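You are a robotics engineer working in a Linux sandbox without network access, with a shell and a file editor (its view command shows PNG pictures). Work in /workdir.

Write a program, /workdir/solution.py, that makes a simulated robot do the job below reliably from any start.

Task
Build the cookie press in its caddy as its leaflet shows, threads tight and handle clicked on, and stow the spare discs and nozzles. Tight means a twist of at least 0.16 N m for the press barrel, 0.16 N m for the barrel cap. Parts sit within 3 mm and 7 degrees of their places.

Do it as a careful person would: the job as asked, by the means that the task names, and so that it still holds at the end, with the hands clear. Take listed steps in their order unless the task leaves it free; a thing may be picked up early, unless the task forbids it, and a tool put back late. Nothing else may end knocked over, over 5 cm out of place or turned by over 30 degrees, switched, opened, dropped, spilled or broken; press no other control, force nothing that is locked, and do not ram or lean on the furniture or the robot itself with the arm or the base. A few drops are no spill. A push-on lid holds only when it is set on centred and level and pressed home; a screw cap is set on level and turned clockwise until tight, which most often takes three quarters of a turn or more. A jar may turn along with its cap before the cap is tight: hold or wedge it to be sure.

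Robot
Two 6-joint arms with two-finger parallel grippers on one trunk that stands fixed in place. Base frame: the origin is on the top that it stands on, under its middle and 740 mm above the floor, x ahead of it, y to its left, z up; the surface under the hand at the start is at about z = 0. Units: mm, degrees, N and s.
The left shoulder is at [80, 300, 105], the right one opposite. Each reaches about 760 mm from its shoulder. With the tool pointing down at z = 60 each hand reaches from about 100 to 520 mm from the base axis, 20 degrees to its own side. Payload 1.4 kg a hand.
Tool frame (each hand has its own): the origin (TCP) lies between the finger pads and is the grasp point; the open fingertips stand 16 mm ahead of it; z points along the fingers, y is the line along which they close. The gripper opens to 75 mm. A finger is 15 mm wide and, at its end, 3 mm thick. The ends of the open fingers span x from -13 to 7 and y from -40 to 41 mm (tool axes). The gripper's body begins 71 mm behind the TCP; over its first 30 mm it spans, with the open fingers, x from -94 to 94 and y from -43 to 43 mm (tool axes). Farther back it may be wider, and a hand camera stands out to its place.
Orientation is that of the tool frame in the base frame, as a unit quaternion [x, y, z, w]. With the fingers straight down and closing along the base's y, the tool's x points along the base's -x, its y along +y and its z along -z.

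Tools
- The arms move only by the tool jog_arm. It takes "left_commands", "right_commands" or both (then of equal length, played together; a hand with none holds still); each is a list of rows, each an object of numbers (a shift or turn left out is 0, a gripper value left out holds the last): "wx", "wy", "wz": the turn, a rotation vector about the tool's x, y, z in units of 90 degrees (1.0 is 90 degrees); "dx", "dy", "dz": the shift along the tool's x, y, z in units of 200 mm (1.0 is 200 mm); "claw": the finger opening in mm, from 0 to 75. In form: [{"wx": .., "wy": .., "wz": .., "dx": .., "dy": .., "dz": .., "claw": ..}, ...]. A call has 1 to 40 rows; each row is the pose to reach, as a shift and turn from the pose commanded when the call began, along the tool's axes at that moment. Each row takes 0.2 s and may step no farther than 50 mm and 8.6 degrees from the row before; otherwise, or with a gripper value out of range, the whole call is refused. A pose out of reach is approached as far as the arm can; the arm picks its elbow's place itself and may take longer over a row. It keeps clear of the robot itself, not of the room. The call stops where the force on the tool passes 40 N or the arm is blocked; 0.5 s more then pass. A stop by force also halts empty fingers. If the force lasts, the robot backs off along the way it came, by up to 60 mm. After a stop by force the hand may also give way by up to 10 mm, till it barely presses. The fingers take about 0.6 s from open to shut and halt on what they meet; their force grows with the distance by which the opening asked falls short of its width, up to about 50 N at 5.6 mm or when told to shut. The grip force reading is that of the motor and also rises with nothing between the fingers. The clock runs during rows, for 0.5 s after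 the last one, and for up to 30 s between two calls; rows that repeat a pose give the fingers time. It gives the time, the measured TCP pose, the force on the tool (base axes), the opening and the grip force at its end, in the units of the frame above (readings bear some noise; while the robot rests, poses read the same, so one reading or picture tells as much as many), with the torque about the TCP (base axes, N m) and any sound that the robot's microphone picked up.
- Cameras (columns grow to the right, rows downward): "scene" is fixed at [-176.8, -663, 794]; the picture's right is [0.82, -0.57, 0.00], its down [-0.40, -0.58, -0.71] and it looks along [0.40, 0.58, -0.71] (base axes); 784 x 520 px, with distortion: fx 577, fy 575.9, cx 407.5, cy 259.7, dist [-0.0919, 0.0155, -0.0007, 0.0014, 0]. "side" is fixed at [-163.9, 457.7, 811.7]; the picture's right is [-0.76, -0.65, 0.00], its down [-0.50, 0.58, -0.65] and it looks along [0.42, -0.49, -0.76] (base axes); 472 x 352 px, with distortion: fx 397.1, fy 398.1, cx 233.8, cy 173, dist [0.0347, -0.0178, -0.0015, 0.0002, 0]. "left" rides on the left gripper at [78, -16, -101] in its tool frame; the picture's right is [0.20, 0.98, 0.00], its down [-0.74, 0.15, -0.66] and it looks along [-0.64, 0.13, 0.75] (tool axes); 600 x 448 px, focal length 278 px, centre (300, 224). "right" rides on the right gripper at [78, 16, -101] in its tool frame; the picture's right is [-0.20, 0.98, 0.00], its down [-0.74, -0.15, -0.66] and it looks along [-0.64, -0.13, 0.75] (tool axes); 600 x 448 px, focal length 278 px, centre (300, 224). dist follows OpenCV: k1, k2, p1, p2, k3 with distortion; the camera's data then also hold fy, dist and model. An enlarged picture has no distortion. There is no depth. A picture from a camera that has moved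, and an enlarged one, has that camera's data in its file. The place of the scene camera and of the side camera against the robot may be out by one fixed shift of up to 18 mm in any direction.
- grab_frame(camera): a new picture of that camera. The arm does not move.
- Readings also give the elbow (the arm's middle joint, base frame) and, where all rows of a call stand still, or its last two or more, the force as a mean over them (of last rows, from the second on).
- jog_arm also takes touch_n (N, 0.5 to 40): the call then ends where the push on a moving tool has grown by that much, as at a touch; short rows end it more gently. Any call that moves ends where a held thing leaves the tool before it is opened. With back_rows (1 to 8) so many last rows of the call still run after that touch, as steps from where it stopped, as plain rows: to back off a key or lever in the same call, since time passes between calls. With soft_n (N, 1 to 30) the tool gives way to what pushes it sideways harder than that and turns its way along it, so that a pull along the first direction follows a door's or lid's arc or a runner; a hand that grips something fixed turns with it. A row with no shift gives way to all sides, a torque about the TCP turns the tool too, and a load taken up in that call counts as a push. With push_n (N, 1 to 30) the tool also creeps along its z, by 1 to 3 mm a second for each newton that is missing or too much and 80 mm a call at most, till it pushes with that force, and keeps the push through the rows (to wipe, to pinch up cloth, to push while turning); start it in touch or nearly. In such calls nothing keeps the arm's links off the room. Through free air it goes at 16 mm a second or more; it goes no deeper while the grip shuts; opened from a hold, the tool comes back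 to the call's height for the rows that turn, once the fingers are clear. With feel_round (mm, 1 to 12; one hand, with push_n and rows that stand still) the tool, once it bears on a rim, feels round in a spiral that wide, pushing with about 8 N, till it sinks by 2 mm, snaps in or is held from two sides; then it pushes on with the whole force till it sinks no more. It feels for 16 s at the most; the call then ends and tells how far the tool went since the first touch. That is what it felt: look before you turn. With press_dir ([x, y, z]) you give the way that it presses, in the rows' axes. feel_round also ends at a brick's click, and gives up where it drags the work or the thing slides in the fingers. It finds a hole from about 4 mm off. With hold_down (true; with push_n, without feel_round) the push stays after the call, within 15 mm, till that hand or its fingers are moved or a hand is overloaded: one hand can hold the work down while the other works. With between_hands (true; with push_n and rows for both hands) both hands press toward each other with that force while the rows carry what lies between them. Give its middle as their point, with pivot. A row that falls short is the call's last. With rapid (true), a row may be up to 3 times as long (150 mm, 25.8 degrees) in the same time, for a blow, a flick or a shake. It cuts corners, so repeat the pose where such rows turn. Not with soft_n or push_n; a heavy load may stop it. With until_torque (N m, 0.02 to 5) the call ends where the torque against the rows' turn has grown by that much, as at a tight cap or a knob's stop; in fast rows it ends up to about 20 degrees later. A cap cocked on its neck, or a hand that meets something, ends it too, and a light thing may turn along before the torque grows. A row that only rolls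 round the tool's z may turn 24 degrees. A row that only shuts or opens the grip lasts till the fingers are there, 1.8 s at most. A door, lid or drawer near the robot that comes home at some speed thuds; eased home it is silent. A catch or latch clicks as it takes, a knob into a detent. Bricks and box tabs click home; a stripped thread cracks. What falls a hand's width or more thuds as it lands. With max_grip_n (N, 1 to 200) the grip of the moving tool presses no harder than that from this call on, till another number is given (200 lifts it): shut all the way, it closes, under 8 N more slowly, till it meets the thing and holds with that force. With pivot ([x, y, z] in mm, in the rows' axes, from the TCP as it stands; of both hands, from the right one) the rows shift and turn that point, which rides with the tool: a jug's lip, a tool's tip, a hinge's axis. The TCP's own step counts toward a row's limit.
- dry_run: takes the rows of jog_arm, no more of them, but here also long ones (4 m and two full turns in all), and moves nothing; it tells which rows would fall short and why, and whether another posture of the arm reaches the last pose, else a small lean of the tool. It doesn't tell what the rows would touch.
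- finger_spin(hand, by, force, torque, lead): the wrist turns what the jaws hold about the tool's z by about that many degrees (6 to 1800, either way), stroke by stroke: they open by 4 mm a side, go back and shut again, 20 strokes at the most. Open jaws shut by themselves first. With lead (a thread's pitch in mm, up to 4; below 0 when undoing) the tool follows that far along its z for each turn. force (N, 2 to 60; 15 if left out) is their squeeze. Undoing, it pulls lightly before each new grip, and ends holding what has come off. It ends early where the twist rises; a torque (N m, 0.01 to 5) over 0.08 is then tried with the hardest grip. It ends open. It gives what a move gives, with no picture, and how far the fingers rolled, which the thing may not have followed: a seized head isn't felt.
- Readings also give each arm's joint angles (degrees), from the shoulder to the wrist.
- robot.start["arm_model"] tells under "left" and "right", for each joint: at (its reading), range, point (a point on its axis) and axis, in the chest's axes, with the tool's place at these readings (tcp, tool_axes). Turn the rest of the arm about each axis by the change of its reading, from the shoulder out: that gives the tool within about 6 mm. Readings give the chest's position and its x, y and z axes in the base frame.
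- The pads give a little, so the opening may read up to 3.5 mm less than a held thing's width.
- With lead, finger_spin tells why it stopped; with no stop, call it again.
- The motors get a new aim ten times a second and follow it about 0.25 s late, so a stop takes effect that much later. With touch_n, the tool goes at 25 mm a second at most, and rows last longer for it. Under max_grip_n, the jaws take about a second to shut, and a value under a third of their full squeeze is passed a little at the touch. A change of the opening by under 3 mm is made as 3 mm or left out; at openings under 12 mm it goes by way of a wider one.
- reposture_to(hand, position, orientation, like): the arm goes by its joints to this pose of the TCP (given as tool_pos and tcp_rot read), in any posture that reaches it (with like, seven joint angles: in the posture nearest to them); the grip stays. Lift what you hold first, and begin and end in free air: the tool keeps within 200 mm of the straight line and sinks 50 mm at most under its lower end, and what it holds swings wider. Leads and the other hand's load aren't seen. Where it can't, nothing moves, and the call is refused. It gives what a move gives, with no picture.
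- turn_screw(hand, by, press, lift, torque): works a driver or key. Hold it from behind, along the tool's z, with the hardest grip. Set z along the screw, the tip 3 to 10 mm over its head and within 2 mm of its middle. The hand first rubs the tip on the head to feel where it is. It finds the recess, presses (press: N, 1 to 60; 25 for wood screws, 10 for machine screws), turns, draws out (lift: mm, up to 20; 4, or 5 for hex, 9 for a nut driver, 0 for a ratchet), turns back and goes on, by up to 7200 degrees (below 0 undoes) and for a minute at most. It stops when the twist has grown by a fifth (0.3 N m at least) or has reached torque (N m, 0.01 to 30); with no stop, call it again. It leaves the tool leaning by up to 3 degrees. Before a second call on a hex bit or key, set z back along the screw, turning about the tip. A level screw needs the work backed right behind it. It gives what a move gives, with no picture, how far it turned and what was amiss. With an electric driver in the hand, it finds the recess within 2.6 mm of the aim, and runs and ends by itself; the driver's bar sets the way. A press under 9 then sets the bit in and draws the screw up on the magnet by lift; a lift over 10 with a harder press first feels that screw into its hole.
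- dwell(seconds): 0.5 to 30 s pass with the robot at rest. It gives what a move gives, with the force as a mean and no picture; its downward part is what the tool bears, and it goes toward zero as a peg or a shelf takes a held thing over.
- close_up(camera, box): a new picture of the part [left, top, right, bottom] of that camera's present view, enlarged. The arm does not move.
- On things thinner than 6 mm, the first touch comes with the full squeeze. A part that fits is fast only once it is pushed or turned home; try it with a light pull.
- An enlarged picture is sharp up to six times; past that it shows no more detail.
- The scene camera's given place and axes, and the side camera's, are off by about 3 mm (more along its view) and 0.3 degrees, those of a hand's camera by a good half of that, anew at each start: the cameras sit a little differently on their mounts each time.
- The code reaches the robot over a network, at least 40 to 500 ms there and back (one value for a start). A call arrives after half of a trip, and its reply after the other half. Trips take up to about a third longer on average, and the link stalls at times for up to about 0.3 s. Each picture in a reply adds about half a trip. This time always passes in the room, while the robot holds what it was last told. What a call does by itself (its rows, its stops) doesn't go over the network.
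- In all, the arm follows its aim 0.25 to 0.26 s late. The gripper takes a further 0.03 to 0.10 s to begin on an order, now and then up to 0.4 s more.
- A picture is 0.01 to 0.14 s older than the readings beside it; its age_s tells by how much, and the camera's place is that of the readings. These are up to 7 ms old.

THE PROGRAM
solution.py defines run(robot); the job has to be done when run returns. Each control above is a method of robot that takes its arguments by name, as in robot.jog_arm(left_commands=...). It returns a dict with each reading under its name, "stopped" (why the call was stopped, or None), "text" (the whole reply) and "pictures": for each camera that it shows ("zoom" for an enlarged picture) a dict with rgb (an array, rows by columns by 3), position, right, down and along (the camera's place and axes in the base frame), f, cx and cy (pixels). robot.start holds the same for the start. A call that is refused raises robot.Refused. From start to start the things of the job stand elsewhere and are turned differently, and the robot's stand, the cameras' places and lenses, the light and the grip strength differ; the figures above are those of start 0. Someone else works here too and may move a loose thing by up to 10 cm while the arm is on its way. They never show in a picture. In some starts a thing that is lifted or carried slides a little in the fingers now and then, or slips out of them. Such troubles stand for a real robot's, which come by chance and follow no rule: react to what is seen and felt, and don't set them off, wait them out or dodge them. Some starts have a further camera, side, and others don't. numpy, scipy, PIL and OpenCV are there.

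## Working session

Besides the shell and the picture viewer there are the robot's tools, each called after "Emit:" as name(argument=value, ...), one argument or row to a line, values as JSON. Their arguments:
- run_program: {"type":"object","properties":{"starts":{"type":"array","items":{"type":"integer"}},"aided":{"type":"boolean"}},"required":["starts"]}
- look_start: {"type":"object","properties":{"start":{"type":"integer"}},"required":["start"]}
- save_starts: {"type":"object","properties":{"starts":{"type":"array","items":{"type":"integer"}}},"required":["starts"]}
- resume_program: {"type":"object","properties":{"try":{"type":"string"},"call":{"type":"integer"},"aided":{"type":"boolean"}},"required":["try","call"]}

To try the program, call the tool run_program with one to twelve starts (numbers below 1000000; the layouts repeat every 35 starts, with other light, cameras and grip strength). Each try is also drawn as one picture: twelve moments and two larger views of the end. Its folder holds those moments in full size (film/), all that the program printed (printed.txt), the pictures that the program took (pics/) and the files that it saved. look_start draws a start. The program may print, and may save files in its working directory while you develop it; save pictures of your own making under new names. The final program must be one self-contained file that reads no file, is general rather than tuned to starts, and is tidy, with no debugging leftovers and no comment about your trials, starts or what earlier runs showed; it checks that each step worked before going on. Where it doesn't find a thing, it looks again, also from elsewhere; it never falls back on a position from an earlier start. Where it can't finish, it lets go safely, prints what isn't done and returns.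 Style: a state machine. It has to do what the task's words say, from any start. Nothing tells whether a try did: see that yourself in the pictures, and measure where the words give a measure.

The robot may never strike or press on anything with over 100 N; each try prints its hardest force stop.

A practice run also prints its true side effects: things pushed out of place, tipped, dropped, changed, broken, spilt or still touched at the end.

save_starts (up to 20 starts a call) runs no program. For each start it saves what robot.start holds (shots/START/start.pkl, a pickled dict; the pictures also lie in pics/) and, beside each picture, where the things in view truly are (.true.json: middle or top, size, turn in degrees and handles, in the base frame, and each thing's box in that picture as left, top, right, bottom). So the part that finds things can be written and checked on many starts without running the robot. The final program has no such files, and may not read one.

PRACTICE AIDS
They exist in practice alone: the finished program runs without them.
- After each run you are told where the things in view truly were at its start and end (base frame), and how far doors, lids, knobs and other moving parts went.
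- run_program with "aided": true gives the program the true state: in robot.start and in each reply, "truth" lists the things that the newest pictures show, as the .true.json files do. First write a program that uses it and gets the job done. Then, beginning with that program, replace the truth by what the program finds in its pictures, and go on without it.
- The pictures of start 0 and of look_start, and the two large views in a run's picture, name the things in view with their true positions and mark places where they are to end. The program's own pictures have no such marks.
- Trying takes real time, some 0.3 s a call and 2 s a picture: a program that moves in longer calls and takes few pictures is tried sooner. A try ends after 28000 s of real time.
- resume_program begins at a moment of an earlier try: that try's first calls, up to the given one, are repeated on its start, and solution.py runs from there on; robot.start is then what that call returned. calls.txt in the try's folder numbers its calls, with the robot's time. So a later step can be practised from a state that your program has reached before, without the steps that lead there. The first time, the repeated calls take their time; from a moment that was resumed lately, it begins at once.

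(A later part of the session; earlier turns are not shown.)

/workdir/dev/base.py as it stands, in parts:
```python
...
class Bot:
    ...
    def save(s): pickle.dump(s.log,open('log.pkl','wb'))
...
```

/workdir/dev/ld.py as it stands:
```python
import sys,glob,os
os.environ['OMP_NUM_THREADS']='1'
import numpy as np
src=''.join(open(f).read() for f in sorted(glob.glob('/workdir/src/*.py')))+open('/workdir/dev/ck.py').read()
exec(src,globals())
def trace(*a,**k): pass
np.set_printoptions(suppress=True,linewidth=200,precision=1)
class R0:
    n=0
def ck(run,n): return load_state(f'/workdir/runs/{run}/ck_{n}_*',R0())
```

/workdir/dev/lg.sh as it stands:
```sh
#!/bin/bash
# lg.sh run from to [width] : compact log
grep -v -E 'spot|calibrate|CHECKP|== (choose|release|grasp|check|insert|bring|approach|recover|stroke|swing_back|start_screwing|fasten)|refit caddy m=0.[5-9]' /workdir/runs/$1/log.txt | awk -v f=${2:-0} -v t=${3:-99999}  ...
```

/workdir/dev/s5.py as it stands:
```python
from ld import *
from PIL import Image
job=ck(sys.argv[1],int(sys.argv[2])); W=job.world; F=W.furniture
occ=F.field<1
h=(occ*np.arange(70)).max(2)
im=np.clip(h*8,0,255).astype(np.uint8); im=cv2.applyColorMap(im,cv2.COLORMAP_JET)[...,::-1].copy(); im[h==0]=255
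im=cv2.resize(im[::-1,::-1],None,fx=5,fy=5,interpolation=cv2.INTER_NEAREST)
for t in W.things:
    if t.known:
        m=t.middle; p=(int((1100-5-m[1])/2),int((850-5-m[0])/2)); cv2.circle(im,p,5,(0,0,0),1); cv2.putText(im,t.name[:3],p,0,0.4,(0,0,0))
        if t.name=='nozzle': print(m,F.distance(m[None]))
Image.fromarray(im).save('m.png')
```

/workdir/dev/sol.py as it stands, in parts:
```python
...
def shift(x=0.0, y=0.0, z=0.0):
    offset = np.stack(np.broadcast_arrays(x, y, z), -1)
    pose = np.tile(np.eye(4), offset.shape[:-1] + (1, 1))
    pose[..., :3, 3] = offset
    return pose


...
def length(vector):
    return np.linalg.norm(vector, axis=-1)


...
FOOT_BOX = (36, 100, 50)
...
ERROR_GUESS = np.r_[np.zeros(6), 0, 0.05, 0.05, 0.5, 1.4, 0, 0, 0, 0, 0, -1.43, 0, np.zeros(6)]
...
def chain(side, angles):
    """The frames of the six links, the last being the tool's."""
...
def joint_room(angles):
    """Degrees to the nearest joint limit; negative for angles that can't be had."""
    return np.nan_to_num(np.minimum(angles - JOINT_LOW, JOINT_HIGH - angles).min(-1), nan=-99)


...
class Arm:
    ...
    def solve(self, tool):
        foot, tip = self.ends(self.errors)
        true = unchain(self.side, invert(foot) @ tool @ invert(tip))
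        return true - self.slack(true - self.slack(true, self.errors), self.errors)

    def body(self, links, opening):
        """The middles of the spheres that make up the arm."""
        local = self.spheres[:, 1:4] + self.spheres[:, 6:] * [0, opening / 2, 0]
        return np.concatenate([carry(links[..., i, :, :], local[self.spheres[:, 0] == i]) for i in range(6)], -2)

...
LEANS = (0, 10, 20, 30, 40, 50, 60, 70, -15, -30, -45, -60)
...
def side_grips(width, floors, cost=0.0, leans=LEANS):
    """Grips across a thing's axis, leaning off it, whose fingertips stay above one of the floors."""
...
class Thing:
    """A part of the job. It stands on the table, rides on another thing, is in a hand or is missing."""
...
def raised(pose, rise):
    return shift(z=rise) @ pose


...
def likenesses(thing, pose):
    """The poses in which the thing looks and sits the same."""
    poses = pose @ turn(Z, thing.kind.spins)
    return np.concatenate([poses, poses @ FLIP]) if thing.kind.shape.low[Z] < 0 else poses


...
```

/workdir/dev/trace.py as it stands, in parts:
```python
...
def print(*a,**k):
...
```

Emit:
run_program(
  starts=[2,7,8,24,3,5,12,14],
  aided=true,
)

```text
start 2: the program ran to its end; ended at 1080 s after 580 calls; force stops 0; side effects: none; picture: runs/031_start2/film.png
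truly, at the start (base frame, mm): cookie press caddy middle [210.0, -105.0, 14.0], turned -41.0 degrees; six-sided foot ring middle [166.0, -368.0, 14.0], turned 14.0 degrees; red pattern disc middle [325.0, 166.0, 18.0], turned -69.0 degrees; green pattern disc middle [425.0, 171.0, 26.0], turned -69.0 degrees; blue pattern disc middle [362.0, 211.0, 26.0], turned -69.0 degrees; yellow pattern disc middle [383.0, 155.0, 26.0], turned -69.0 degrees; purple pattern disc middle [404.0, 227.0, 26.0], turned -69.0 degrees; plunger middle [409.0, -21.0, 80.0], turned 142.0 degrees; icing nozzle middle [232.0, 311.0, 20.0], turned -77.0 degrees; icing nozzle middle [509.0, 249.0, 20.0], turned -71.0 degrees; icing nozzle middle [341.0, 61.0, 20.0], turned -103.0 degrees; icing nozzle middle [191.0, 118.0, 20.0], turned 13.0 degrees; press barrel middle [421.0, -167.0, 25.0], turned 108.0 degrees; barrel cap middle [402.0, -420.0, 9.0], turned 156.0 degrees; plunger handle middle [401.0, -312.0, 14.0], turned -129.0 degrees; disc drainer middle [367.0, 183.0, 10.0], turned -69.0 degrees
truly, at the end (base frame, mm): cookie press caddy middle [210.0, -105.0, 14.0], turned -41.0 degrees; six-sided foot ring middle [210.0, -105.0, 28.0], turned 138.0 degrees; red pattern disc middle [210.0, -105.0, 41.0], turned -58.0 degrees; green pattern disc middle [137.0, -11.0, 34.0], turned -40.0 degrees; blue pattern disc middle [177.0, -45.0, 34.0], turned -40.0 degrees; yellow pattern disc middle [108.0, -44.0, 34.0], turned -39.0 degrees; purple pattern disc middle [150.0, -80.0, 34.0], turned -41.0 degrees; plunger middle [210.0, -106.0, 123.0], turned 155.0 degrees; icing nozzle middle [282.0, -196.0, 34.0], turned 166.0 degrees; icing nozzle middle [312.0, -162.0, 34.0], turned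 -132.0 degrees; icing nozzle middle [276.0, -130.0, 34.0], turned 144.0 degrees; icing nozzle middle [246.0, -164.0, 34.0], turned -114.0 degrees; press barrel middle [210.0, -105.0, 95.0], turned 93.0 degrees; barrel cap middle [210.0, -105.0, 155.0], turned -139.0 degrees; plunger handle middle [210.0, -106.0, 205.0], turned -72.0 degrees; disc drainer middle [367.0, 182.0, 10.0], turned -69.0 degrees
Setback: the right arm has no free way
Setback: the right arm has no free way
The press is built and the spare parts are stowed.

start 7: the program ran to its end; ended at 1632 s after 717 calls; force stops 0; side effects: none; picture: runs/031_start7/film.png
truly, at the start (base frame, mm): cookie press caddy middle [267.0, -21.0, 14.0], turned 31.0 degrees; six-sided foot ring middle [293.0, -375.0, 14.0], turned -75.0 degrees; red pattern disc middle [223.0, 208.0, 18.0], turned -86.0 degrees; green pattern disc middle [320.0, 184.0, 26.0], turned -86.0 degrees; blue pattern disc middle [270.0, 240.0, 26.0], turned -86.0 degrees; yellow pattern disc middle [275.0, 181.0, 26.0], turned -86.0 degrees; purple pattern disc middle [315.0, 244.0, 26.0], turned -86.0 degrees; plunger middle [173.0, -188.0, 80.0], turned 54.0 degrees; icing nozzle middle [-14.0, 204.0, 20.0], turned 95.0 degrees; icing nozzle middle [412.0, 315.0, 20.0], turned 102.0 degrees; icing nozzle middle [392.0, 193.0, 20.0], turned -92.0 degrees; press barrel middle [447.0, -436.0, 25.0], turned 2.0 degrees; barrel cap middle [187.0, -371.0, 9.0], turned -25.0 degrees; plunger handle middle [343.0, -272.0, 14.0], turned 71.0 degrees; disc drainer middle [268.0, 212.0, 10.0], turned -86.0 degrees; drilled rail middle [300.0, 440.0, 12.0], turned 0.0 degrees
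truly, at the end (base frame, mm): cookie press caddy middle [267.0, -21.0, 14.0], turned 31.0 degrees; six-sided foot ring middle [267.0, -21.0, 28.0], turned -30.0 degrees; red pattern disc middle [267.0, -22.0, 41.0], turned -113.0 degrees; green pattern disc middle [153.0, -61.0, 34.0], turned -148.0 degrees; blue pattern disc middle [200.0, -34.0, 34.0], turned -149.0 degrees; yellow pattern disc middle [175.0, -99.0, 34.0], turned -148.0 degrees; purple pattern disc middle [221.0, -72.0, 34.0], turned 31.0 degrees; plunger middle [267.0, -22.0, 123.0], turned 74.0 degrees; icing nozzle middle [-3.0, 253.0, 20.0], turned 103.0 degrees; icing nozzle middle [335.0, -7.0, 34.0], turned 145.0 degrees; icing nozzle middle [311.0, 33.0, 34.0], turned -108.0 degrees; press barrel middle [267.0, -21.0, 95.0], turned -120.0 degrees; barrel cap middle [267.0, -21.0, 155.0], turned 143.0 degrees; plunger handle middle [267.0, -22.0, 205.0], turned 114.0 degrees; disc drainer middle [268.0, 212.0, 10.0], turned -85.0 degrees; square post middle [320.0, 520.0, 93.0], turned -90.0 degrees
Setback: the nozzle part is not where it was
Setback: there is no way to take the nozzle part to its place
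Setback: there is no way to take the nozzle part to its place
Setback: there is no way to take the nozzle part to its place
Setback: there is no way to take the nozzle part to its place
Setback: there is no way to take the nozzle part to its place
Setback: there is no way to take the nozzle part to its place
Setback: the nozzle part is not where it was
Setback: there is no way to take the nozzle part to its place
Setback: there is no way to take the nozzle part to its place
Setback: there is no way to take the nozzle part to its place
Setback: there is no way to take the nozzle part to its place
Setback: the nozzle part is not where it was
Setback: there is no way to take the nozzle part to its place
Setback: there is no way to take the nozzle part to its place
Setback: there is no way to take the nozzle part to its place
Not done: nozzle

start 8: the program ran to its end; ended at 1370 s after 517 calls; force stops 0; side effects: none; picture: runs/031_start8/film.png
truly, at the start (base frame, mm): cookie press caddy middle [280.0, -318.0, 14.0], turned 169.0 degrees; six-sided foot ring middle [562.0, -645.0, 14.0], turned -40.0 degrees; red pattern disc middle [283.0, -57.0, 18.0], turned -91.0 degrees; green pattern disc middle [378.0, -90.0, 26.0], turned -91.0 degrees; blue pattern disc middle [334.0, -29.0, 26.0], turned -91.0 degrees; yellow pattern disc middle [333.0, -89.0, 26.0], turned -91.0 degrees; purple pattern disc middle [379.0, -30.0, 26.0], turned -91.0 degrees; plunger middle [282.0, -639.0, 80.0], turned -81.0 degrees; icing nozzle middle [195.0, -91.0, 20.0], turned -51.0 degrees; icing nozzle middle [56.0, -100.0, 20.0], turned 2.0 degrees; icing nozzle middle [158.0, 126.0, 20.0], turned -118.0 degrees; icing nozzle middle [210.0, 32.0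, 20.0], turned -74.0 degrees; press barrel middle [101.0, -514.0, 25.0], turned 120.0 degrees; barrel cap middle [375.0, -530.0, 9.0], turned -123.0 degrees; plunger handle middle [294.0, -476.0, 14.0], turned -91.0 degrees; square post middle [370.0, 270.0, 93.0], turned -90.0 degrees
truly, at the end (base frame, mm): cookie press caddy middle [280.0, -318.0, 14.0], turned 169.0 degrees; six-sided foot ring middle [280.0, -318.0, 28.0], turned 50.0 degrees; red pattern disc middle [284.0, -57.0, 18.0], turned -91.0 degrees; green pattern disc middle [390.0, -362.0, 34.0], turned 171.0 degrees; blue pattern disc middle [337.0, -353.0, 34.0], turned 169.0 degrees; yellow pattern disc middle [399.0, -319.0, 34.0], turned 171.0 degrees; purple pattern disc middle [345.0, -309.0, 34.0], turned 170.0 degrees; plunger middle [282.0, -639.0, 80.0], turned -81.0 degrees; icing nozzle middle [135.0, -66.0, 20.0], turned -60.0 degrees; icing nozzle middle [210.0, -329.0, 34.0], turned 118.0 degrees; icing nozzle middle [219.0, -284.0, 34.0], turned 115.0 degrees; icing nozzle middle [210.0, 32.0, 20.0], turned -74.0 degrees; press barrel middle [101.0, -514.0, 25.0], turned 120.0 degrees; barrel cap middle [375.0, -530.0, 9.0], turned -123.0 degrees; plunger handle middle [294.0, -476.0, 14.0], turned -91.0 degrees; square post middle [370.0, 270.0, 93.0], turned -90.0 degrees
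Setback: the nozzle part is not where it was
Setback: there is no way to take the nozzle part to its place
Setback: there is no way to take the nozzle part to its place
Setback: there is no way to take the nozzle part to its place
Setback: there is no way to take the nozzle part to its place
Setback: there is no way to take the nozzle part to its place
Setback: there is no way to take the nozzle part to its place
Setback: there is no way to take the nozzle part to its place
Setback: there is no way to take the nozzle part to its place
Setback: there is no way to take the nozzle part to its place
Setback: there is no way to take the nozzle part to its place
Setback: there is no way to take the nozzle part to its place
Setback: there is no way to take the nozzle part to its place
Setback: there is no way to take the nozzle part to its place
Setback: there is no way to take the nozzle part to its place
Setback: there is no way to take the nozzle part to its place
Setback: there is no way to take the nozzle part to its place
Setback: there is no way to take the nozzle part to its place
Setback: there is no way to take the nozzle part to its place
Setback: there is no way to take the nozzle part to its place
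Setback: there is no way to take the nozzle part to its place
Setback: there is no way to take the nozzle part to its place
Setback: there is no way to take the nozzle part to its place
Setback: there is no way to take the nozzle part to its place
Setback: there is no way to take the nozzle part to its place
Setback: there is no way to take the red part to its place
Setback: there is no way to take the red part to its place
Setback: there is no way to take the red part to its place
Setback: there is no way to take the red part to its place
Setback: there is no way to take the red part to its place
Setback: there is no way to take the red part to its place
Setback: there is no way to take the red part to its place
Setback: there is no way to take the red part to its place
Setback: there is no way to take the red part to its place
Setback: there is no way to take the red part to its place
Setback: there is no way to take the red part to its place
Setback: there is no way to take the red part to its place
Not done: nozzle, nozzle, red, barrel, plunger, cap, handle

start 24: the program ran to its end; ended at 1124 s after 592 calls; force stops 0; side effects: none; picture: runs/031_start24/film.png
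truly, at the start (base frame, mm): cookie press caddy middle [309.0, -403.0, 14.0], turned -90.0 degrees; six-sided foot ring middle [187.0, -552.0, 14.0], turned 161.0 degrees; red pattern disc middle [263.0, -105.0, 18.0], turned -114.0 degrees; green pattern disc middle [337.0, -172.0, 26.0], turned -114.0 degrees; blue pattern disc middle [320.0, -99.0, 26.0], turned -114.0 degrees; yellow pattern disc middle [296.0, -154.0, 26.0], turned -114.0 degrees; purple pattern disc middle [361.0, -117.0, 26.0], turned -114.0 degrees; plunger middle [443.0, -668.0, 80.0], turned 87.0 degrees; icing nozzle middle [423.0, 3.0, 20.0], turned 159.0 degrees; icing nozzle middle [587.0, -98.0, 20.0], turned -49.0 degrees; icing nozzle middle [146.0, -84.0, 20.0], turned -115.0 degrees; icing nozzle middle [424.0, -458.0, 20.0], turned -35.0 degrees; press barrel middle [32.0, -642.0, 25.0], turned 118.0 degrees; barrel cap middle [221.0, -704.0, 9.0], turned 53.0 degrees; plunger handle middle [362.0, -690.0, 14.0], turned -62.0 degrees; square post middle [370.0, 170.0, 93.0], turned -90.0 degrees
truly, at the end (base frame, mm): cookie press caddy middle [309.0, -403.0, 14.0], turned -90.0 degrees; six-sided foot ring middle [309.0, -403.0, 28.0], turned -151.0 degrees; red pattern disc middle [309.0, -403.0, 41.0], turned -176.0 degrees; green pattern disc middle [333.0, -287.0, 34.0], turned -90.0 degrees; blue pattern disc middle [334.0, -340.0, 34.0], turned 91.0 degrees; yellow pattern disc middle [289.0, -287.0, 34.0], turned -90.0 degrees; purple pattern disc middle [288.0, -341.0, 34.0], turned -89.0 degrees; plunger middle [309.0, -402.0, 123.0], turned 107.0 degrees; icing nozzle middle [287.0, -517.0, 34.0], turned 115.0 degrees; icing nozzle middle [333.0, -518.0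, 34.0], turned 36.0 degrees; icing nozzle middle [287.0, -469.0, 34.0], turned 160.0 degrees; icing nozzle middle [333.0, -469.0, 34.0], turned -161.0 degrees; press barrel middle [309.0, -403.0, 95.0], turned 93.0 degrees; barrel cap middle [309.0, -403.0, 155.0], turned 92.0 degrees; plunger handle middle [309.0, -402.0, 205.0], turned -33.0 degrees; square post middle [370.0, 170.0, 93.0], turned -90.0 degrees
Setback: the blue part did not go in
The press is built and the spare parts are stowed.

start 3: the program ran to its end; ended at 1226 s after 616 calls; force stops 0; side effects: none; picture: runs/031_start3/film.png
truly, at the start (base frame, mm): cookie press caddy middle [291.0, -5.0, 14.0], turned -90.0 degrees; six-sided foot ring middle [239.0, -229.0, 14.0], turned 105.0 degrees; red pattern disc middle [316.0, 228.0, 18.0], turned -87.0 degrees; green pattern disc middle [413.0, 201.0, 26.0], turned -87.0 degrees; blue pattern disc middle [364.0, 259.0, 26.0], turned -87.0 degrees; yellow pattern disc middle [368.0, 199.0, 26.0], turned -87.0 degrees; purple pattern disc middle [409.0, 261.0, 26.0], turned -87.0 degrees; plunger middle [442.0, -271.0, 80.0], turned 145.0 degrees; icing nozzle middle [366.0, 325.0, 20.0], turned -14.0 degrees; icing nozzle middle [114.0, 94.0, 20.0], turned 97.0 degrees; icing nozzle middle [187.0, 64.0, 20.0], turned 130.0 degrees; icing nozzle middle [408.0, 380.0, 20.0], turned 161.0 degrees; press barrel middle [404.0, 42.0, 25.0], turned -92.0 degrees; barrel cap middle [117.0, -100.0, 9.0], turned 146.0 degrees; plunger handle middle [199.0, -346.0, 14.0], turned -18.0 degrees; disc drainer middle [361.0, 230.0, 10.0], turned -87.0 degrees
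truly, at the end (base frame, mm): cookie press caddy middle [291.0, -5.0, 14.0], turned -90.0 degrees; six-sided foot ring middle [291.0, -6.0, 28.0], turned 151.0 degrees; red pattern disc middle [291.0, -6.0, 41.0], turned -120.0 degrees; green pattern disc middle [315.0, 114.0, 34.0], turned 90.0 degrees; blue pattern disc middle [315.0, 60.0, 34.0], turned 91.0 degrees; yellow pattern disc middle [271.0, 113.0, 34.0], turned -89.0 degrees; purple pattern disc middle [271.0, 60.0, 34.0], turned 90.0 degrees; plunger middle [291.0, -6.0, 123.0], turned -168.0 degrees; icing nozzle middle [316.0, -120.0, 34.0], turned -78.0 degrees; icing nozzle middle [270.0, -72.0, 34.0], turned 81.0 degrees; icing nozzle middle [316.0, -71.0, 34.0], turned 105.0 degrees; icing nozzle middle [270.0, -119.0, 34.0], turned 91.0 degrees; press barrel middle [291.0, -6.0, 95.0], turned -88.0 degrees; barrel cap middle [291.0, -6.0, 155.0], turned -180.0 degrees; plunger handle middle [291.0, -6.0, 205.0], turned 116.0 degrees; disc drainer middle [363.0, 231.0, 10.0], turned -87.0 degrees
Setback: the caddy is not to be seen
Setback: the yellow part did not go in
The press is built and the spare parts are stowed.

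start 5: the program ran to its end; ended at 1186 s after 609 calls; force stops 0; side effects: none; picture: runs/031_start5/film.png
truly, at the start (base frame, mm): cookie press caddy middle [250.0, 1.0, 14.0], turned -129.0 degrees; six-sided foot ring middle [350.0, -292.0, 14.0], turned 97.0 degrees; red pattern disc middle [371.0, 281.0, 18.0], turned -97.0 degrees; green pattern disc middle [461.0, 238.0, 26.0], turned -97.0 degrees; blue pattern disc middle [424.0, 303.0, 26.0], turned -97.0 degrees; yellow pattern disc middle [417.0, 244.0, 26.0], turned -97.0 degrees; purple pattern disc middle [468.0, 298.0, 26.0], turned -97.0 degrees; plunger middle [419.0, -120.0, 80.0], turned -90.0 degrees; icing nozzle middle [162.0, 231.0, 20.0], turned -131.0 degrees; icing nozzle middle [480.0, 6.0, 20.0], turned 170.0 degrees; icing nozzle middle [304.0, 195.0, 20.0], turned -170.0 degrees; icing nozzle middle [436.0, 167.0, 20.0], turned -102.0 degrees; press barrel middle [226.0, -371.0, 25.0], turned -93.0 degrees; barrel cap middle [255.0, -236.0, 9.0], turned -24.0 degrees; plunger handle middle [484.0, -288.0, 14.0], turned 93.0 degrees; disc drainer middle [415.0, 276.0, 10.0], turned -97.0 degrees
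truly, at the end (base frame, mm): cookie press caddy middle [250.0, 1.0, 14.0], turned -129.0 degrees; six-sided foot ring middle [250.0, 1.0, 28.0], turned 170.0 degrees; red pattern disc middle [250.0, 0.0, 41.0], turned -145.0 degrees; green pattern disc middle [341.0, 76.0, 34.0], turned -129.0 degrees; blue pattern disc middle [307.0, 35.0, 34.0], turned -128.0 degrees; yellow pattern disc middle [307.0, 104.0, 34.0], turned -129.0 degrees; purple pattern disc middle [272.0, 62.0, 34.0], turned -128.0 degrees; plunger middle [249.0, 1.0, 123.0], turned -56.0 degrees; icing nozzle middle [191.0, -36.0, 34.0], turned 151.0 degrees; icing nozzle middle [161.0, -75.0, 34.0], turned 116.0 degrees; icing nozzle middle [227.0, -66.0, 34.0], turned -166.0 degrees; icing nozzle middle [197.0, -103.0, 34.0], turned -156.0 degrees; press barrel middle [250.0, 1.0, 95.0], turned -106.0 degrees; barrel cap middle [250.0, 1.0, 155.0], turned 45.0 degrees; plunger handle middle [250.0, 1.0, 205.0], turned 150.0 degrees; disc drainer middle [415.0, 276.0, 10.0], turned -97.0 degrees
The press is built and the spare parts are stowed.

start 12: the program ran to its end; ended at 1181 s after 558 calls; force stops 0; side effects: none; picture: runs/031_start12/film.png
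truly, at the start (base frame, mm): cookie press caddy middle [313.0, 37.0, 14.0], turned -88.0 degrees; six-sided foot ring middle [105.0, 23.0, 14.0], turned 115.0 degrees; red pattern disc middle [283.0, 286.0, 18.0], turned -85.0 degrees; green pattern disc middle [380.0, 263.0, 26.0], turned -85.0 degrees; blue pattern disc middle [330.0, 319.0, 26.0], turned -85.0 degrees; yellow pattern disc middle [335.0, 259.0, 26.0], turned -85.0 degrees; purple pattern disc middle [375.0, 323.0, 26.0], turned -85.0 degrees; plunger middle [501.0, -315.0, 80.0], turned -116.0 degrees; icing nozzle middle [516.0, 452.0, 20.0], turned -81.0 degrees; icing nozzle middle [456.0, 257.0, 20.0], turned -173.0 degrees; icing nozzle middle [455.0, 329.0, 20.0], turned 36.0 degrees; icing nozzle middle [193.0, 98.0, 20.0], turned 5.0 degrees; press barrel middle [354.0, -203.0, 25.0], turned 143.0 degrees; barrel cap middle [106.0, -167.0, 9.0], turned 179.0 degrees; plunger handle middle [387.0, -334.0, 14.0], turned 82.0 degrees; disc drainer middle [327.0, 290.0, 10.0], turned -85.0 degrees
truly, at the end (base frame, mm): cookie press caddy middle [313.0, 37.0, 14.0], turned -88.0 degrees; six-sided foot ring middle [313.0, 36.0, 28.0], turned 91.0 degrees; red pattern disc middle [313.0, 37.0, 41.0], turned -125.0 degrees; green pattern disc middle [335.0, 155.0, 34.0], turned 92.0 degrees; blue pattern disc middle [336.0, 102.0, 34.0], turned 92.0 degrees; yellow pattern disc middle [291.0, 154.0, 34.0], turned 92.0 degrees; purple pattern disc middle [291.0, 98.0, 34.0], turned -88.0 degrees; plunger middle [313.0, 36.0, 123.0], turned -57.0 degrees; icing nozzle middle [294.0, -78.0, 34.0], turned -149.0 degrees; icing nozzle middle [293.0, -30.0, 34.0], turned 126.0 degrees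; icing nozzle middle [340.0, -77.0, 34.0], turned -28.0 degrees; icing nozzle middle [339.0, -29.0, 34.0], turned 86.0 degrees; press barrel middle [313.0, 36.0, 95.0], turned -119.0 degrees; barrel cap middle [313.0, 36.0, 155.0], turned -104.0 degrees; plunger handle middle [313.0, 36.0, 205.0], turned 136.0 degrees; disc drainer middle [327.0, 290.0, 10.0], turned -85.0 degrees
Setback: the left arm was stopped
The press is built and the spare parts are stowed.

start 14: the program ran to its end; ended at 1166 s after 581 calls; force stops 0; side effects: none; picture: runs/031_start14/film.png
truly, at the start (base frame, mm): cookie press caddy middle [300.0, -20.0, 14.0], turned -90.0 degrees; six-sided foot ring middle [420.0, -349.0, 14.0], turned -157.0 degrees; red pattern disc middle [361.0, 239.0, 18.0], turned -77.0 degrees; green pattern disc middle [461.0, 229.0, 26.0], turned -77.0 degrees; blue pattern disc middle [403.0, 278.0, 26.0], turned -77.0 degrees; yellow pattern disc middle [417.0, 219.0, 26.0], turned -77.0 degrees; purple pattern disc middle [447.0, 288.0, 26.0], turned -77.0 degrees; plunger middle [307.0, -342.0, 80.0], turned 3.0 degrees; icing nozzle middle [287.0, 310.0, 20.0], turned -41.0 degrees; icing nozzle middle [149.0, 39.0, 20.0], turned -14.0 degrees; icing nozzle middle [106.0, 426.0, 20.0], turned 176.0 degrees; icing nozzle middle [448.0, 31.0, 20.0], turned 155.0 degrees; press barrel middle [444.0, -220.0, 25.0], turned -126.0 degrees; barrel cap middle [192.0, -77.0, 9.0], turned 173.0 degrees; plunger handle middle [308.0, -228.0, 14.0], turned 62.0 degrees; disc drainer middle [405.0, 249.0, 10.0], turned -77.0 degrees
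truly, at the end (base frame, mm): cookie press caddy middle [300.0, -20.0, 14.0], turned -90.0 degrees; six-sided foot ring middle [300.0, -20.0, 28.0], turned -151.0 degrees; red pattern disc middle [300.0, -19.0, 41.0], turned -137.0 degrees; green pattern disc middle [324.0, 100.0, 34.0], turned 90.0 degrees; blue pattern disc middle [325.0, 46.0, 34.0], turned 90.0 degrees; yellow pattern disc middle [280.0, 96.0, 34.0], turned -90.0 degrees; purple pattern disc middle [279.0, 43.0, 34.0], turned -89.0 degrees; plunger middle [299.0, -20.0, 123.0], turned 61.0 degrees; icing nozzle middle [323.0, -134.0, 34.0], turned -94.0 degrees; icing nozzle middle [278.0, -85.0, 34.0], turned -31.0 degrees; icing nozzle middle [278.0, -134.0, 34.0], turned -103.0 degrees; icing nozzle middle [324.0, -86.0, 34.0], turned 148.0 degrees; press barrel middle [300.0, -20.0, 95.0], turned 180.0 degrees; barrel cap middle [300.0, -20.0, 155.0], turned -177.0 degrees; plunger handle middle [299.0, -20.0, 205.0], turned 92.0 degrees; disc drainer middle [404.0, 249.0, 10.0], turned -77.0 degrees
Setback: the left arm has no free way
The press is built and the spare parts are stowed.
```

```bash
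cd /workdir/dev; ./lg.sh 031_start8 225 300 150 | grep -v -E 'down|in hand'; ls ../runs/031_start8/ | grep ck_ | tr '\n' ' '
```

```text
228 grasp 20.7 [0.5 -0.1 -0.8 0.1 0.1 0 ]
243 [70] check nozzle m=0.78 off [0.5 -0.7 -1.3 0.3 0.8 0.1] err [1.2 -0.6 -1.4] tilt 0 incaddy [66.4 -21.7 34 ]
243 == review nozzle
246 [71] approach nozzle m=0.69 moved [0 -1.1 0.2] err [1.9 1.9 0.2] tilt 0 incaddy [135.5 -330.2 20 ]
249 !! there is no way to take the nozzle part to its place
249 == review nozzle
252 [72] approach nozzle m=0.78 moved [1.3 0.3 -1.1] err [3.1 2.1 -1.1] tilt 0 incaddy [135.5 -330.2 20 ]
258 !! there is no way to take the nozzle part to its place
258 == review nozzle
260 [73] approach nozzle m=0.82 moved [-0.5 -0.6 -1 ] err [2.6 1.5 -1 ] tilt 0 incaddy [135.5 -330.2 20 ]
263 !! there is no way to take the nozzle part to its place
263 == review nozzle
266 [74] approach nozzle m=0.79 moved [-1.1 -1.2 0 ] err [1.4 0.3 0 ] tilt 0 incaddy [135.5 -330.2 20 ]
272 !! there is no way to take the nozzle part to its place
272 == review nozzle
274 [75] approach nozzle m=0.78 moved [-1.1 1.4 0.4] err [0.4 1.7 0.4] tilt 0 incaddy [135.5 -330.2 20 ]
277 !! there is no way to take the nozzle part to its place
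278 == review nozzle
281 [76] approach nozzle m=0.80 moved [1.7 -1.1 -0.3] err [2 0.6 -0.3] tilt 0 incaddy [135.5 -330.2 20 ]
284 !! there is no way to take the nozzle part to its place
285 == review nozzle
288 [77] approach nozzle m=0.85 moved [-0.4 0.7 -0.1] err [1.8 1.1 -0.1] tilt 0 incaddy [135.5 -330.2 20 ]
294 !! there is no way to take the nozzle part to its place
294 == review nozzle
296 [78] approach nozzle m=0.81 moved [0.4 0.1 -0.4] err [2.2 1.4 -0.4] tilt 0 incaddy [135.5 -330.2 20 ]
ck_116_choose_blue.pkl ck_139_choose_yellow.pkl ck_166_choose_purple.pkl ck_169_choose_nozzle.pkl ck_190_choose_nozzle.pkl ck_218_choose_nozzle.pkl ck_243_choose_nozzle.pkl ck_249_choose_nozzle.pkl ck_258_choose_nozzle.pkl ck_263_choose_nozzle.pkl ck_272_choose_nozzle.pkl ck_278_choose_nozzle.pkl ck_285_choose_nozzle.pkl ck_294_choose_nozzle.pkl ck_29_take_stock_green.pkl ck_302_choose_nozzle.pkl ck_308_choose_nozzle.pkl ck_314_choose_nozzle.pkl ck_323_choose_nozzle.pkl ck_328_choose_nozzle.pkl ck_337_choose_nozzle.pkl ck_342_choose_nozzle.pkl ck_350_choose_nozzle.pkl ck_354_choose_nozzle.pkl ck_361_choose_nozzle.pkl ck_365_choose_nozzle.pkl ck_371_choose_nozzle.pkl ck_375_choose_nozzle.pkl ck_379_choose_nozzle.pkl ck_383_choose_nozzle.pkl ck_389_choose_nozzle.pkl ck_393_choose_nozzle.pkl ck_423_choose_ring.pkl ck_432_choose_red.pkl ck_439_choose_red.pkl ck_445_choose_red.pkl ck_454_choose_red.pkl ck_461_choose_red.pkl ck_468_choose_red.pkl ck_475_choose_red.pkl ck_483_choose_red.pkl ck_492_choose_red.pkl ck_500_choose_red.pkl ck_508_choose_red.pkl ck_515_choose_red.pkl ck_64_choose_green.pkl ck_92_choose_green.pkl 
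```

```bash
cd /workdir/dev; ./lg.sh 031_start8 160 228 150 | grep -v -E 'down|in hand|grasp|check'; OMP_NUM_THREADS=1 python s5.py 031_start8 294; cp m.png m1.png;  OMP_NUM_THREADS=1 python s5.py 031_start8 166; python -c "
from PIL import Image
a,b=Image.open('m.png'),Image.open('m1.png'); c=Image.new('RGB',(1100,900)); c.paste(a.crop((0,50,1100,500)),(0,0)); c.paste(b.crop((0,50,1100,500)),(0,450)); c.save('m.png')"
```

```text
166 plan nozzle right lean 0 final 6 from [186.9 -87.9 0 ]
168 [55] approach nozzle m=0.18 moved [-8.2 22.8 0.3] err [56.1 2.8 0.3] tilt 0 incaddy [190.4 -219.7 20 ]
168 !! the nozzle part is not where it was
169 plan nozzle left lean 0 stop [305 54.5 0 ] 91 from [48.6 -98.6 0 ]
172 [56] approach nozzle m=0.76 moved [-0.7 -1.6 0.3] err [3.8 2.9 0.3] tilt 0 incaddy [261.5 -171.3 20 ]
190 plan nozzle right lean 0 final 12 from [305 54.5 0 ]
193 [58] approach nozzle m=0.75 moved [-2.8 -0.6 -1.9] err [1.5 1.7 -1.9] tilt 0 incaddy [36.1 -368.9 20 ]
204 [61] slid nozzle m=0.59 moved [1.6 -1.6 -2.3 0.9 0.5 0 ] err [-0.4 -0.9 -2.5] tilt 1 incaddy [65.3 25.9 89 ]
218 plan nozzle right lean 10 final 18 from [144.8 125.7 0 ]
220 [65] approach nozzle m=0.75 moved [1.3 -0.9 -1.9] err [2.3 -2.3 -1.9] tilt 0 incaddy [204.5 -412.6 20 ]
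[ 211.9 -283.3   34. ] [126.7]
[200.2  33.7  20. ] [146.3]
[ 203.7 -328.6   34. ] [118.8]
[144.8 125.7  20. ] [70.7]
[200.3  35.3  20. ] [135.1]
[186.9 -87.9  20. ] [150.]
[ 48.6 -98.6  20. ] [65.3]
```

View /workdir/dev/m.png

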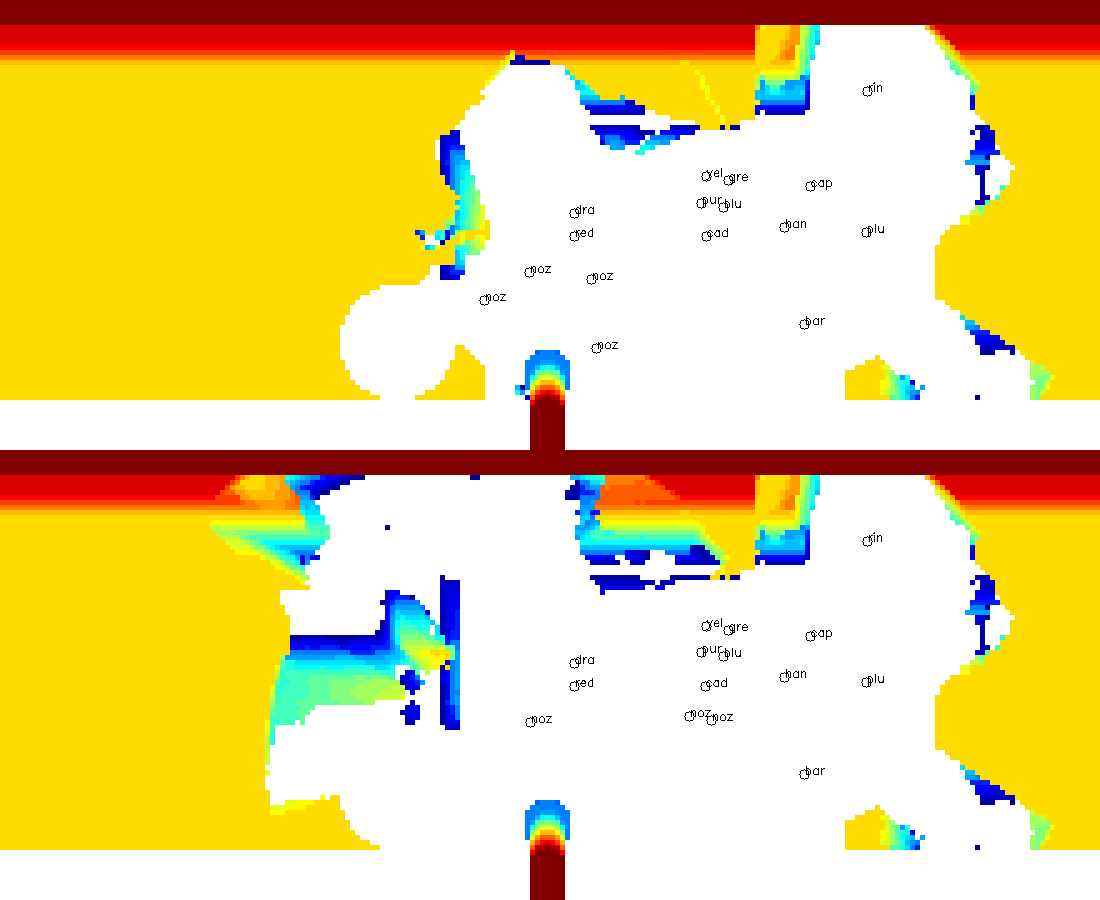

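```bash
cd /workdir/dev; ./lg.sh 031_start7 230 420 150 | grep -v -E 'down|in hand|grasp|review' | head -60
```

```text
248 [70] check nozzle m=0.69 off [-0.2 -0.1 0.1 -0.3 0.3 0 ] err [-0.2 1.1 0.1] tilt 0 incaddy [65.5 -23 34 ]
248 plan nozzle left lean -15 final 42 from [-9.7 202.1 0 ]
251 [71] approach nozzle m=0.24 moved [9 12.7 0.3] err [-5.4 -39.3 0.3] tilt 0 incaddy [-90.3 373.9 20 ]
251 !! the nozzle part is not where it was
254 [72] approach nozzle m=0.80 moved [0.8 2 -0.2] err [-0.5 0.3 -0.2] tilt 0 incaddy [81.9 402.3 20 ]
261 !! there is no way to take the nozzle part to its place
264 [73] approach nozzle m=0.80 moved [-0.2 -1.2 0.3] err [-0.8 -0.9 0.3] tilt 0 incaddy [81.9 402.3 20 ]
270 !! there is no way to take the nozzle part to its place
272 [74] approach nozzle m=0.72 moved [-0.2 2.2 0.5] err [-1 1.2 0.5] tilt 0 incaddy [81.9 402.3 20 ]
281 !! there is no way to take the nozzle part to its place
281 plan nozzle left lean -30 final 51 from [139.5 365.1 0 ]
284 [75] approach nozzle m=0.79 moved [0.7 0.2 0.6] err [-0.1 1.3 0.6] tilt 0 incaddy [81.9 402.3 20 ]
309 [80] check nozzle m=0.73 off [0.4 -0.2 -0.4 0.4 0.3 0 ] err [0.9 1 -0.4] tilt 0 incaddy [113 23.1 34 ]
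309 == seek nozzle
316 [82] approach nozzle m=0.81 moved [7.1 4.3 -0.3] err [5 2.4 -0.3] tilt 0 incaddy [-90.3 373.9 20 ]
320 !! there is no way to take the nozzle part to its place
324 [83] approach nozzle m=0.78 moved [-2.3 -1.8 0.5] err [2.7 0.5 0.5] tilt 0 incaddy [-90.3 373.9 20 ]
329 !! there is no way to take the nozzle part to its place
332 [84] approach nozzle m=0.80 moved [2.9 3 -0.3] err [5.5 3.5 -0.3] tilt 0 incaddy [-90.3 373.9 20 ]
337 !! there is no way to take the nozzle part to its place
340 [85] approach nozzle m=0.31 moved [-16.5 -23.3 0.1] err [-10.9 -19.7 0.1] tilt 0 incaddy [-90.3 373.9 20 ]
340 !! the nozzle part is not where it was
340 == seek nozzle
347 [87] approach nozzle m=0.82 moved [4.9 4.6 0 ] err [2.5 2.8 0 ] tilt 0 incaddy [-90.3 373.9 20 ]
352 !! there is no way to take the nozzle part to its place
355 [88] approach nozzle m=0.79 moved [2.1 -1.3 -0.8] err [4.6 1.4 -0.8] tilt 0 incaddy [-90.3 373.9 20 ]
359 !! there is no way to take the nozzle part to its place
363 [89] approach nozzle m=0.72 moved [-2.6 -1.3 0.4] err [2 0.2 0.4] tilt 0 incaddy [-90.3 373.9 20 ]
368 !! there is no way to take the nozzle part to its place
371 [90] approach nozzle m=0.77 moved [3.6 3.5 -0.3] err [5.4 3.6 -0.3] tilt 0 incaddy [-90.3 373.9 20 ]
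376 !! there is no way to take the nozzle part to its place
379 [91] approach nozzle m=0.20 moved [-6.6 9.6 0 ] err [-1 13.2 0 ] tilt 0 incaddy [-90.3 373.9 20 ]
379 !! the nozzle part is not where it was
380 == seek nozzle
387 [93] approach nozzle m=0.81 moved [3.4 6.7 0 ] err [2.3 2.7 0 ] tilt 0 incaddy [-90.3 373.9 20 ]
392 !! there is no way to take the nozzle part to its place
395 [94] approach nozzle m=0.81 moved [2.8 -0.2 -0.2] err [5.1 2.5 -0.2] tilt 0 incaddy [-90.3 373.9 20 ]
401 !! there is no way to take the nozzle part to its place
404 [95] approach nozzle m=0.76 moved [-4.5 -1 0 ] err [0.6 1.4 0 ] tilt 0 incaddy [-90.3 373.9 20 ]
409 !! there is no way to take the nozzle part to its place
409 plan ring right lean 0 final 11 from [287 -380.9 0 ]
411 [96] approach ring m=0.64 moved [2.9 0.1 0.1] err [2.8 0.1 0.1] tilt 0 incaddy [-160 -316.8 14 ]
```

```bash
cd /workdir/dev; cat > s9.py <<'E'
from ld import *
job=ck('031_start7',248); W=job.world; arm=job.arms[0]; arm.errors=ERROR_GUESS.copy()
W.furniture.field[:]=150
t=Thing('nozzle')
def best(x,y,op,leans,rise=(0,15,34,52)):
    pose=shift(x,y); r=(-99,0)
    for grip in side_grips(22,[3.5],leans=leans):
        tools=likenesses(t,pose)@grip.pose
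        ang=arm.solve(raised(tools[:,None],np.array(rise,float)))
        room=joint_room(ang).min(1); able=np.flatnonzero((room>2)&(np.ptp(ang,axis=1).max(1)<70))
        if not len(able): continue
        A=ang[able].reshape(-1,6); s=arm.body(chain(1,A),op); T_=arm.spheres; hand=T_[:,0]>=4; trunk=T_[:,0]<=1
        own=(length(s[:,hand,None]-s[:,None,trunk])-T_[hand,4,None]-T_[trunk,4]).min((1,2))
        h=T_[:,0]==5; foot=(length(np.maximum(np.abs(s[:,h]-[60,300,0])-FOOT_BOX,0))-T_[h,4]).min(1)
        g=np.minimum(own-7,foot-5).reshape(-1,len(rise)).min(1)
        r=max(r,(round(g.max()),grip.lean))
    return r
for op,leans in ((46,LEANS),(32,LEANS),(32,range(-60,61,5))):
    print(op,len(leans),best(-3,253,op,leans),best(110,410,op,leans),best(130,300,op,leans),best(-20,300,op,leans))
xs=np.arange(-60,190,20); print('   ',*[f'{x:3d}' for x in xs])
for y in range(440,150,-20): print(y,*[f'{best(x,y,32,LEANS)[0]:3d}' if max(abs(x-60)-47,abs(y-300)-111)>0 else '  .' for x in xs])
E
OMP_NUM_THREADS=1 python s9.py
```

```text
46 12 (-5, -45) (11, -45) (-3, -45) (0, -45)
32 12 (0, -45) (8, -45) (-3, -45) (1, -45)
32 25 (0, -45) (10, -40) (-2, -50) (1, -45)
    -60 -40 -20   0  20  40  60  80 100 120 140 160 180
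440  75  59  45  33  25  22  24  26  28  32  39  54  71
420  61  52  37  22  12   6   6   6  13  17  31  46  63
400  49  36  27  14   .   .   .   .   .  11  25  42  58
380  52  35  16   4   .   .   .   .   .   4  19  37  52
360  46  32  16   1   .   .   .   .   .   0  19  35  51
340  40  23   7  -7   .   .   .   .   .  -1  12  27  44
320  35  18   2 -13   .   .   .   .   .  -7   7  23  41
300  34  16   1 -14   .   .   .   .   . -10   5  21  39
280  35  18   3 -12   .   .   .   .   .  -7   6  23  41
260  40  23   8  -5   .   .   .   .   .  -2  12  28  44
240  47  29  14  -2   .   .   .   .   .   8  21  36  51
220  50  32  16   3   .   .   .   .   .  12  31  45  60
200  53  38  24  10   .   .   .   .   .  16  32  50  67
180  62  45  29  16  11   6   6   6  13  24  39  54  70
160  69  53  38  30  27  25  23  22  25  34  46  60  76
```

```bash
cd /workdir; for s in 2 3 12 14 24; do echo "--- $s"; grep -B7 -A1 '!! Setback' runs/031_start$s/log.txt | grep -v -E 'CHECK|== (choose|recover)' | sed 's/  */ /g; s/\[ /[/g; s/ t=[^ ]* real=[0-9]*//' | cut -c1-150; done; grep -h 'check \(green\|blue\|yellow\|purple\)' runs/031*/log.txt | awk '{print $5}' | sort | tr '\n' ' '; grep -c '== witness' runs/031*/log.txt; tail -qn1 runs/031*/log.txt
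```

```text
--- 2
215 == check nozzle
216 [60] refit caddy m=0.64 moved [-0.5 -0.1 0.4 0.1 -0.1 0. ] 
216 [61] check nozzle m=0.68 off [0.5 -0.2 -0.5 -0.2 0.3 -0. ] err [0.2 -0.3 -0.5] tilt 0 incaddy [66.2 24.4 34. ]
216 == approach nozzle
216 plan nozzle right lean 0 final 11 from [180. 114.9 0. ]
216 !! Setback: the right arm has no free way
--
217 == approach nozzle
217 plan nozzle right lean 0 final 12 from [180. 114.9 0. ]
219 [62] approach nozzle m=0.64 moved [1.2 -1.7 0.9] err [1.5 -0.5 0.9] tilt 0 incaddy [-160.6 155.8 20. ]
219 == grasp nozzle
227 grasp 20.5 [0.3 -0.6 -0.2 -0.2 -0.1 -0.2]
228 == bring nozzle
228 !! Setback: the right arm has no free way
--- 3
0 clock 01:56:44
0 == wake green
4 == find_caddy green
23 !! Setback: the caddy is not to be seen
--
153 [43] in hand yellow m=0.52 moved [0.1 -1.2 0.6 0. 0.6 -0. ] err [0.3 0.6 -0.1] tilt 90 incaddy [-114. -20. 71.]
153 [44] slid yellow m=0.56 moved [-0.1 -0.6 1.4 18. 0.5 0.1] err [0.1 1.1 0.6] tilt 90 incaddy [-114. -20. 71.]
153 == insert yellow
156 [45] refit caddy m=0.58 moved [0.5 -0.1 -0. 0.1 -0.3 0. ] 
160 down 4.0 [1.5 -1.3 13.8 -0.1 -0.3 0. ] [0.2 -0.9 8.8] 
161 down stirred [1.6 -1.2 13.9 -0.3 -1.1 0. ] [-0.1 0.8 5.9] 
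161 == miss yellow
163 !! Setback: the yellow part did not go in
--- 12
446 [107] check plunger m=0.63 off [-0.7 -0.2 -3.2 -0.5 0.4 0. ] err [-0.2 0.5 -3.2] tilt 0 incaddy [0. -0. 123.]
446 == approach cap
446 plan cap left lean 30 final 35 from [92.2 -166.6 0. ]
449 [108] approach cap m=0.78 moved [-0.2 0.1 -1.6] err [1.7 -1.9 -1.6] tilt 0 incaddy [196.7 -214. 9. ]
449 == grasp cap
458 !! Setback: the left arm was stopped
458 !! short: row 1 (row 1: the arm would meet the robot's body; short by 7.0 mm and 0.0 degrees)
--- 14
264 == check nozzle
265 [72] refit caddy m=0.78 moved [-0. 0.6 -1.7 -0. -0.1 0. ] 
265 [73] check nozzle m=0.78 off [-0.5 -0.1 0.3 0.3 -0. 0. ] err [0.5 -0.2 0.3] tilt 0 incaddy [114. 23. 34.]
265 == approach nozzle
265 plan nozzle left lean -15 final 41 from [108.2 426.5 0. ]
265 !! Setback: the left arm has no free way
--- 24
120 [39] in hand blue m=0.37 moved [-0.1 0.4 -0.2 0. 0.3 0.3] err [-0.7 0.4 -0.5] tilt 90 incaddy [-62. 26. 70.]
120 [40] slid blue m=0.39 moved [0.2 0.8 -0.8 -6. 0.2 -0.1] err [-0.4 0.9 -1.1] tilt 90 incaddy [-62. 26. 70.]
120 == insert blue
123 [41] refit caddy m=0.66 moved [0.1 -0. -0.4 0.1 -0.1 -0. ] 
128 down 4.0 [2.8 -0.2 13.3 -0. -0.5 0. ] [1.3 0.3 6.3] 
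129 down stirred [2.7 -0.4 13.2 -0. -1.2 -0.3] [-2.4 0.9 4.7] 
129 == miss blue
131 !! Setback: the blue part did not go in
m=0.60 m=0.62 m=0.62 m=0.65 m=0.66 m=0.67 m=0.68 m=0.68 m=0.69 m=0.69 m=0.70 m=0.70 m=0.71 m=0.71 m=0.71 m=0.73 m=0.73 m=0.75 m=0.75 m=0.75 m=0.75 m=0.76 m=0.76 m=0.77 m=0.77 m=0.77 m=0.78 m=0.78 m=0.79 m=0.79 m=0.79 m=0.82 t=224.3 t=226.3 t=227.0 t=239.7 t=252.3 t=264.3 t=269.6 t=270.1 t=271.8 t=278.5 t=286.0 t=293.4 t=301.3 t=306.6 t=308.1 t=313.3 t=314.6 t=325.7 t=333.7 t=341.4 t=346.0 t=347.4 t=350.4 t=358.2 t=362.2 t=374.6 t=380.2 t=382.7 t=403.4 t=415.8 t=424.6 t=470.6 runs/031_start12/log.txt:1
runs/031_start14/log.txt:1
runs/031_start2/log.txt:1
runs/031_start24/log.txt:3
runs/031_start3/log.txt:3
runs/031_start5/log.txt:1
runs/031_start7/log.txt:1
runs/031_start8/log.txt:0
558 clock 02:33:49 rss 376
581 clock 02:34:33 rss 373
580 clock 02:32:43 rss 385
592 clock 02:33:39 rss 364
616 clock 02:35:59 rss 410
609 clock 02:33:53 rss 458
717 clock 02:44:10 rss 371
517 clock 02:31:51 rss 360
```

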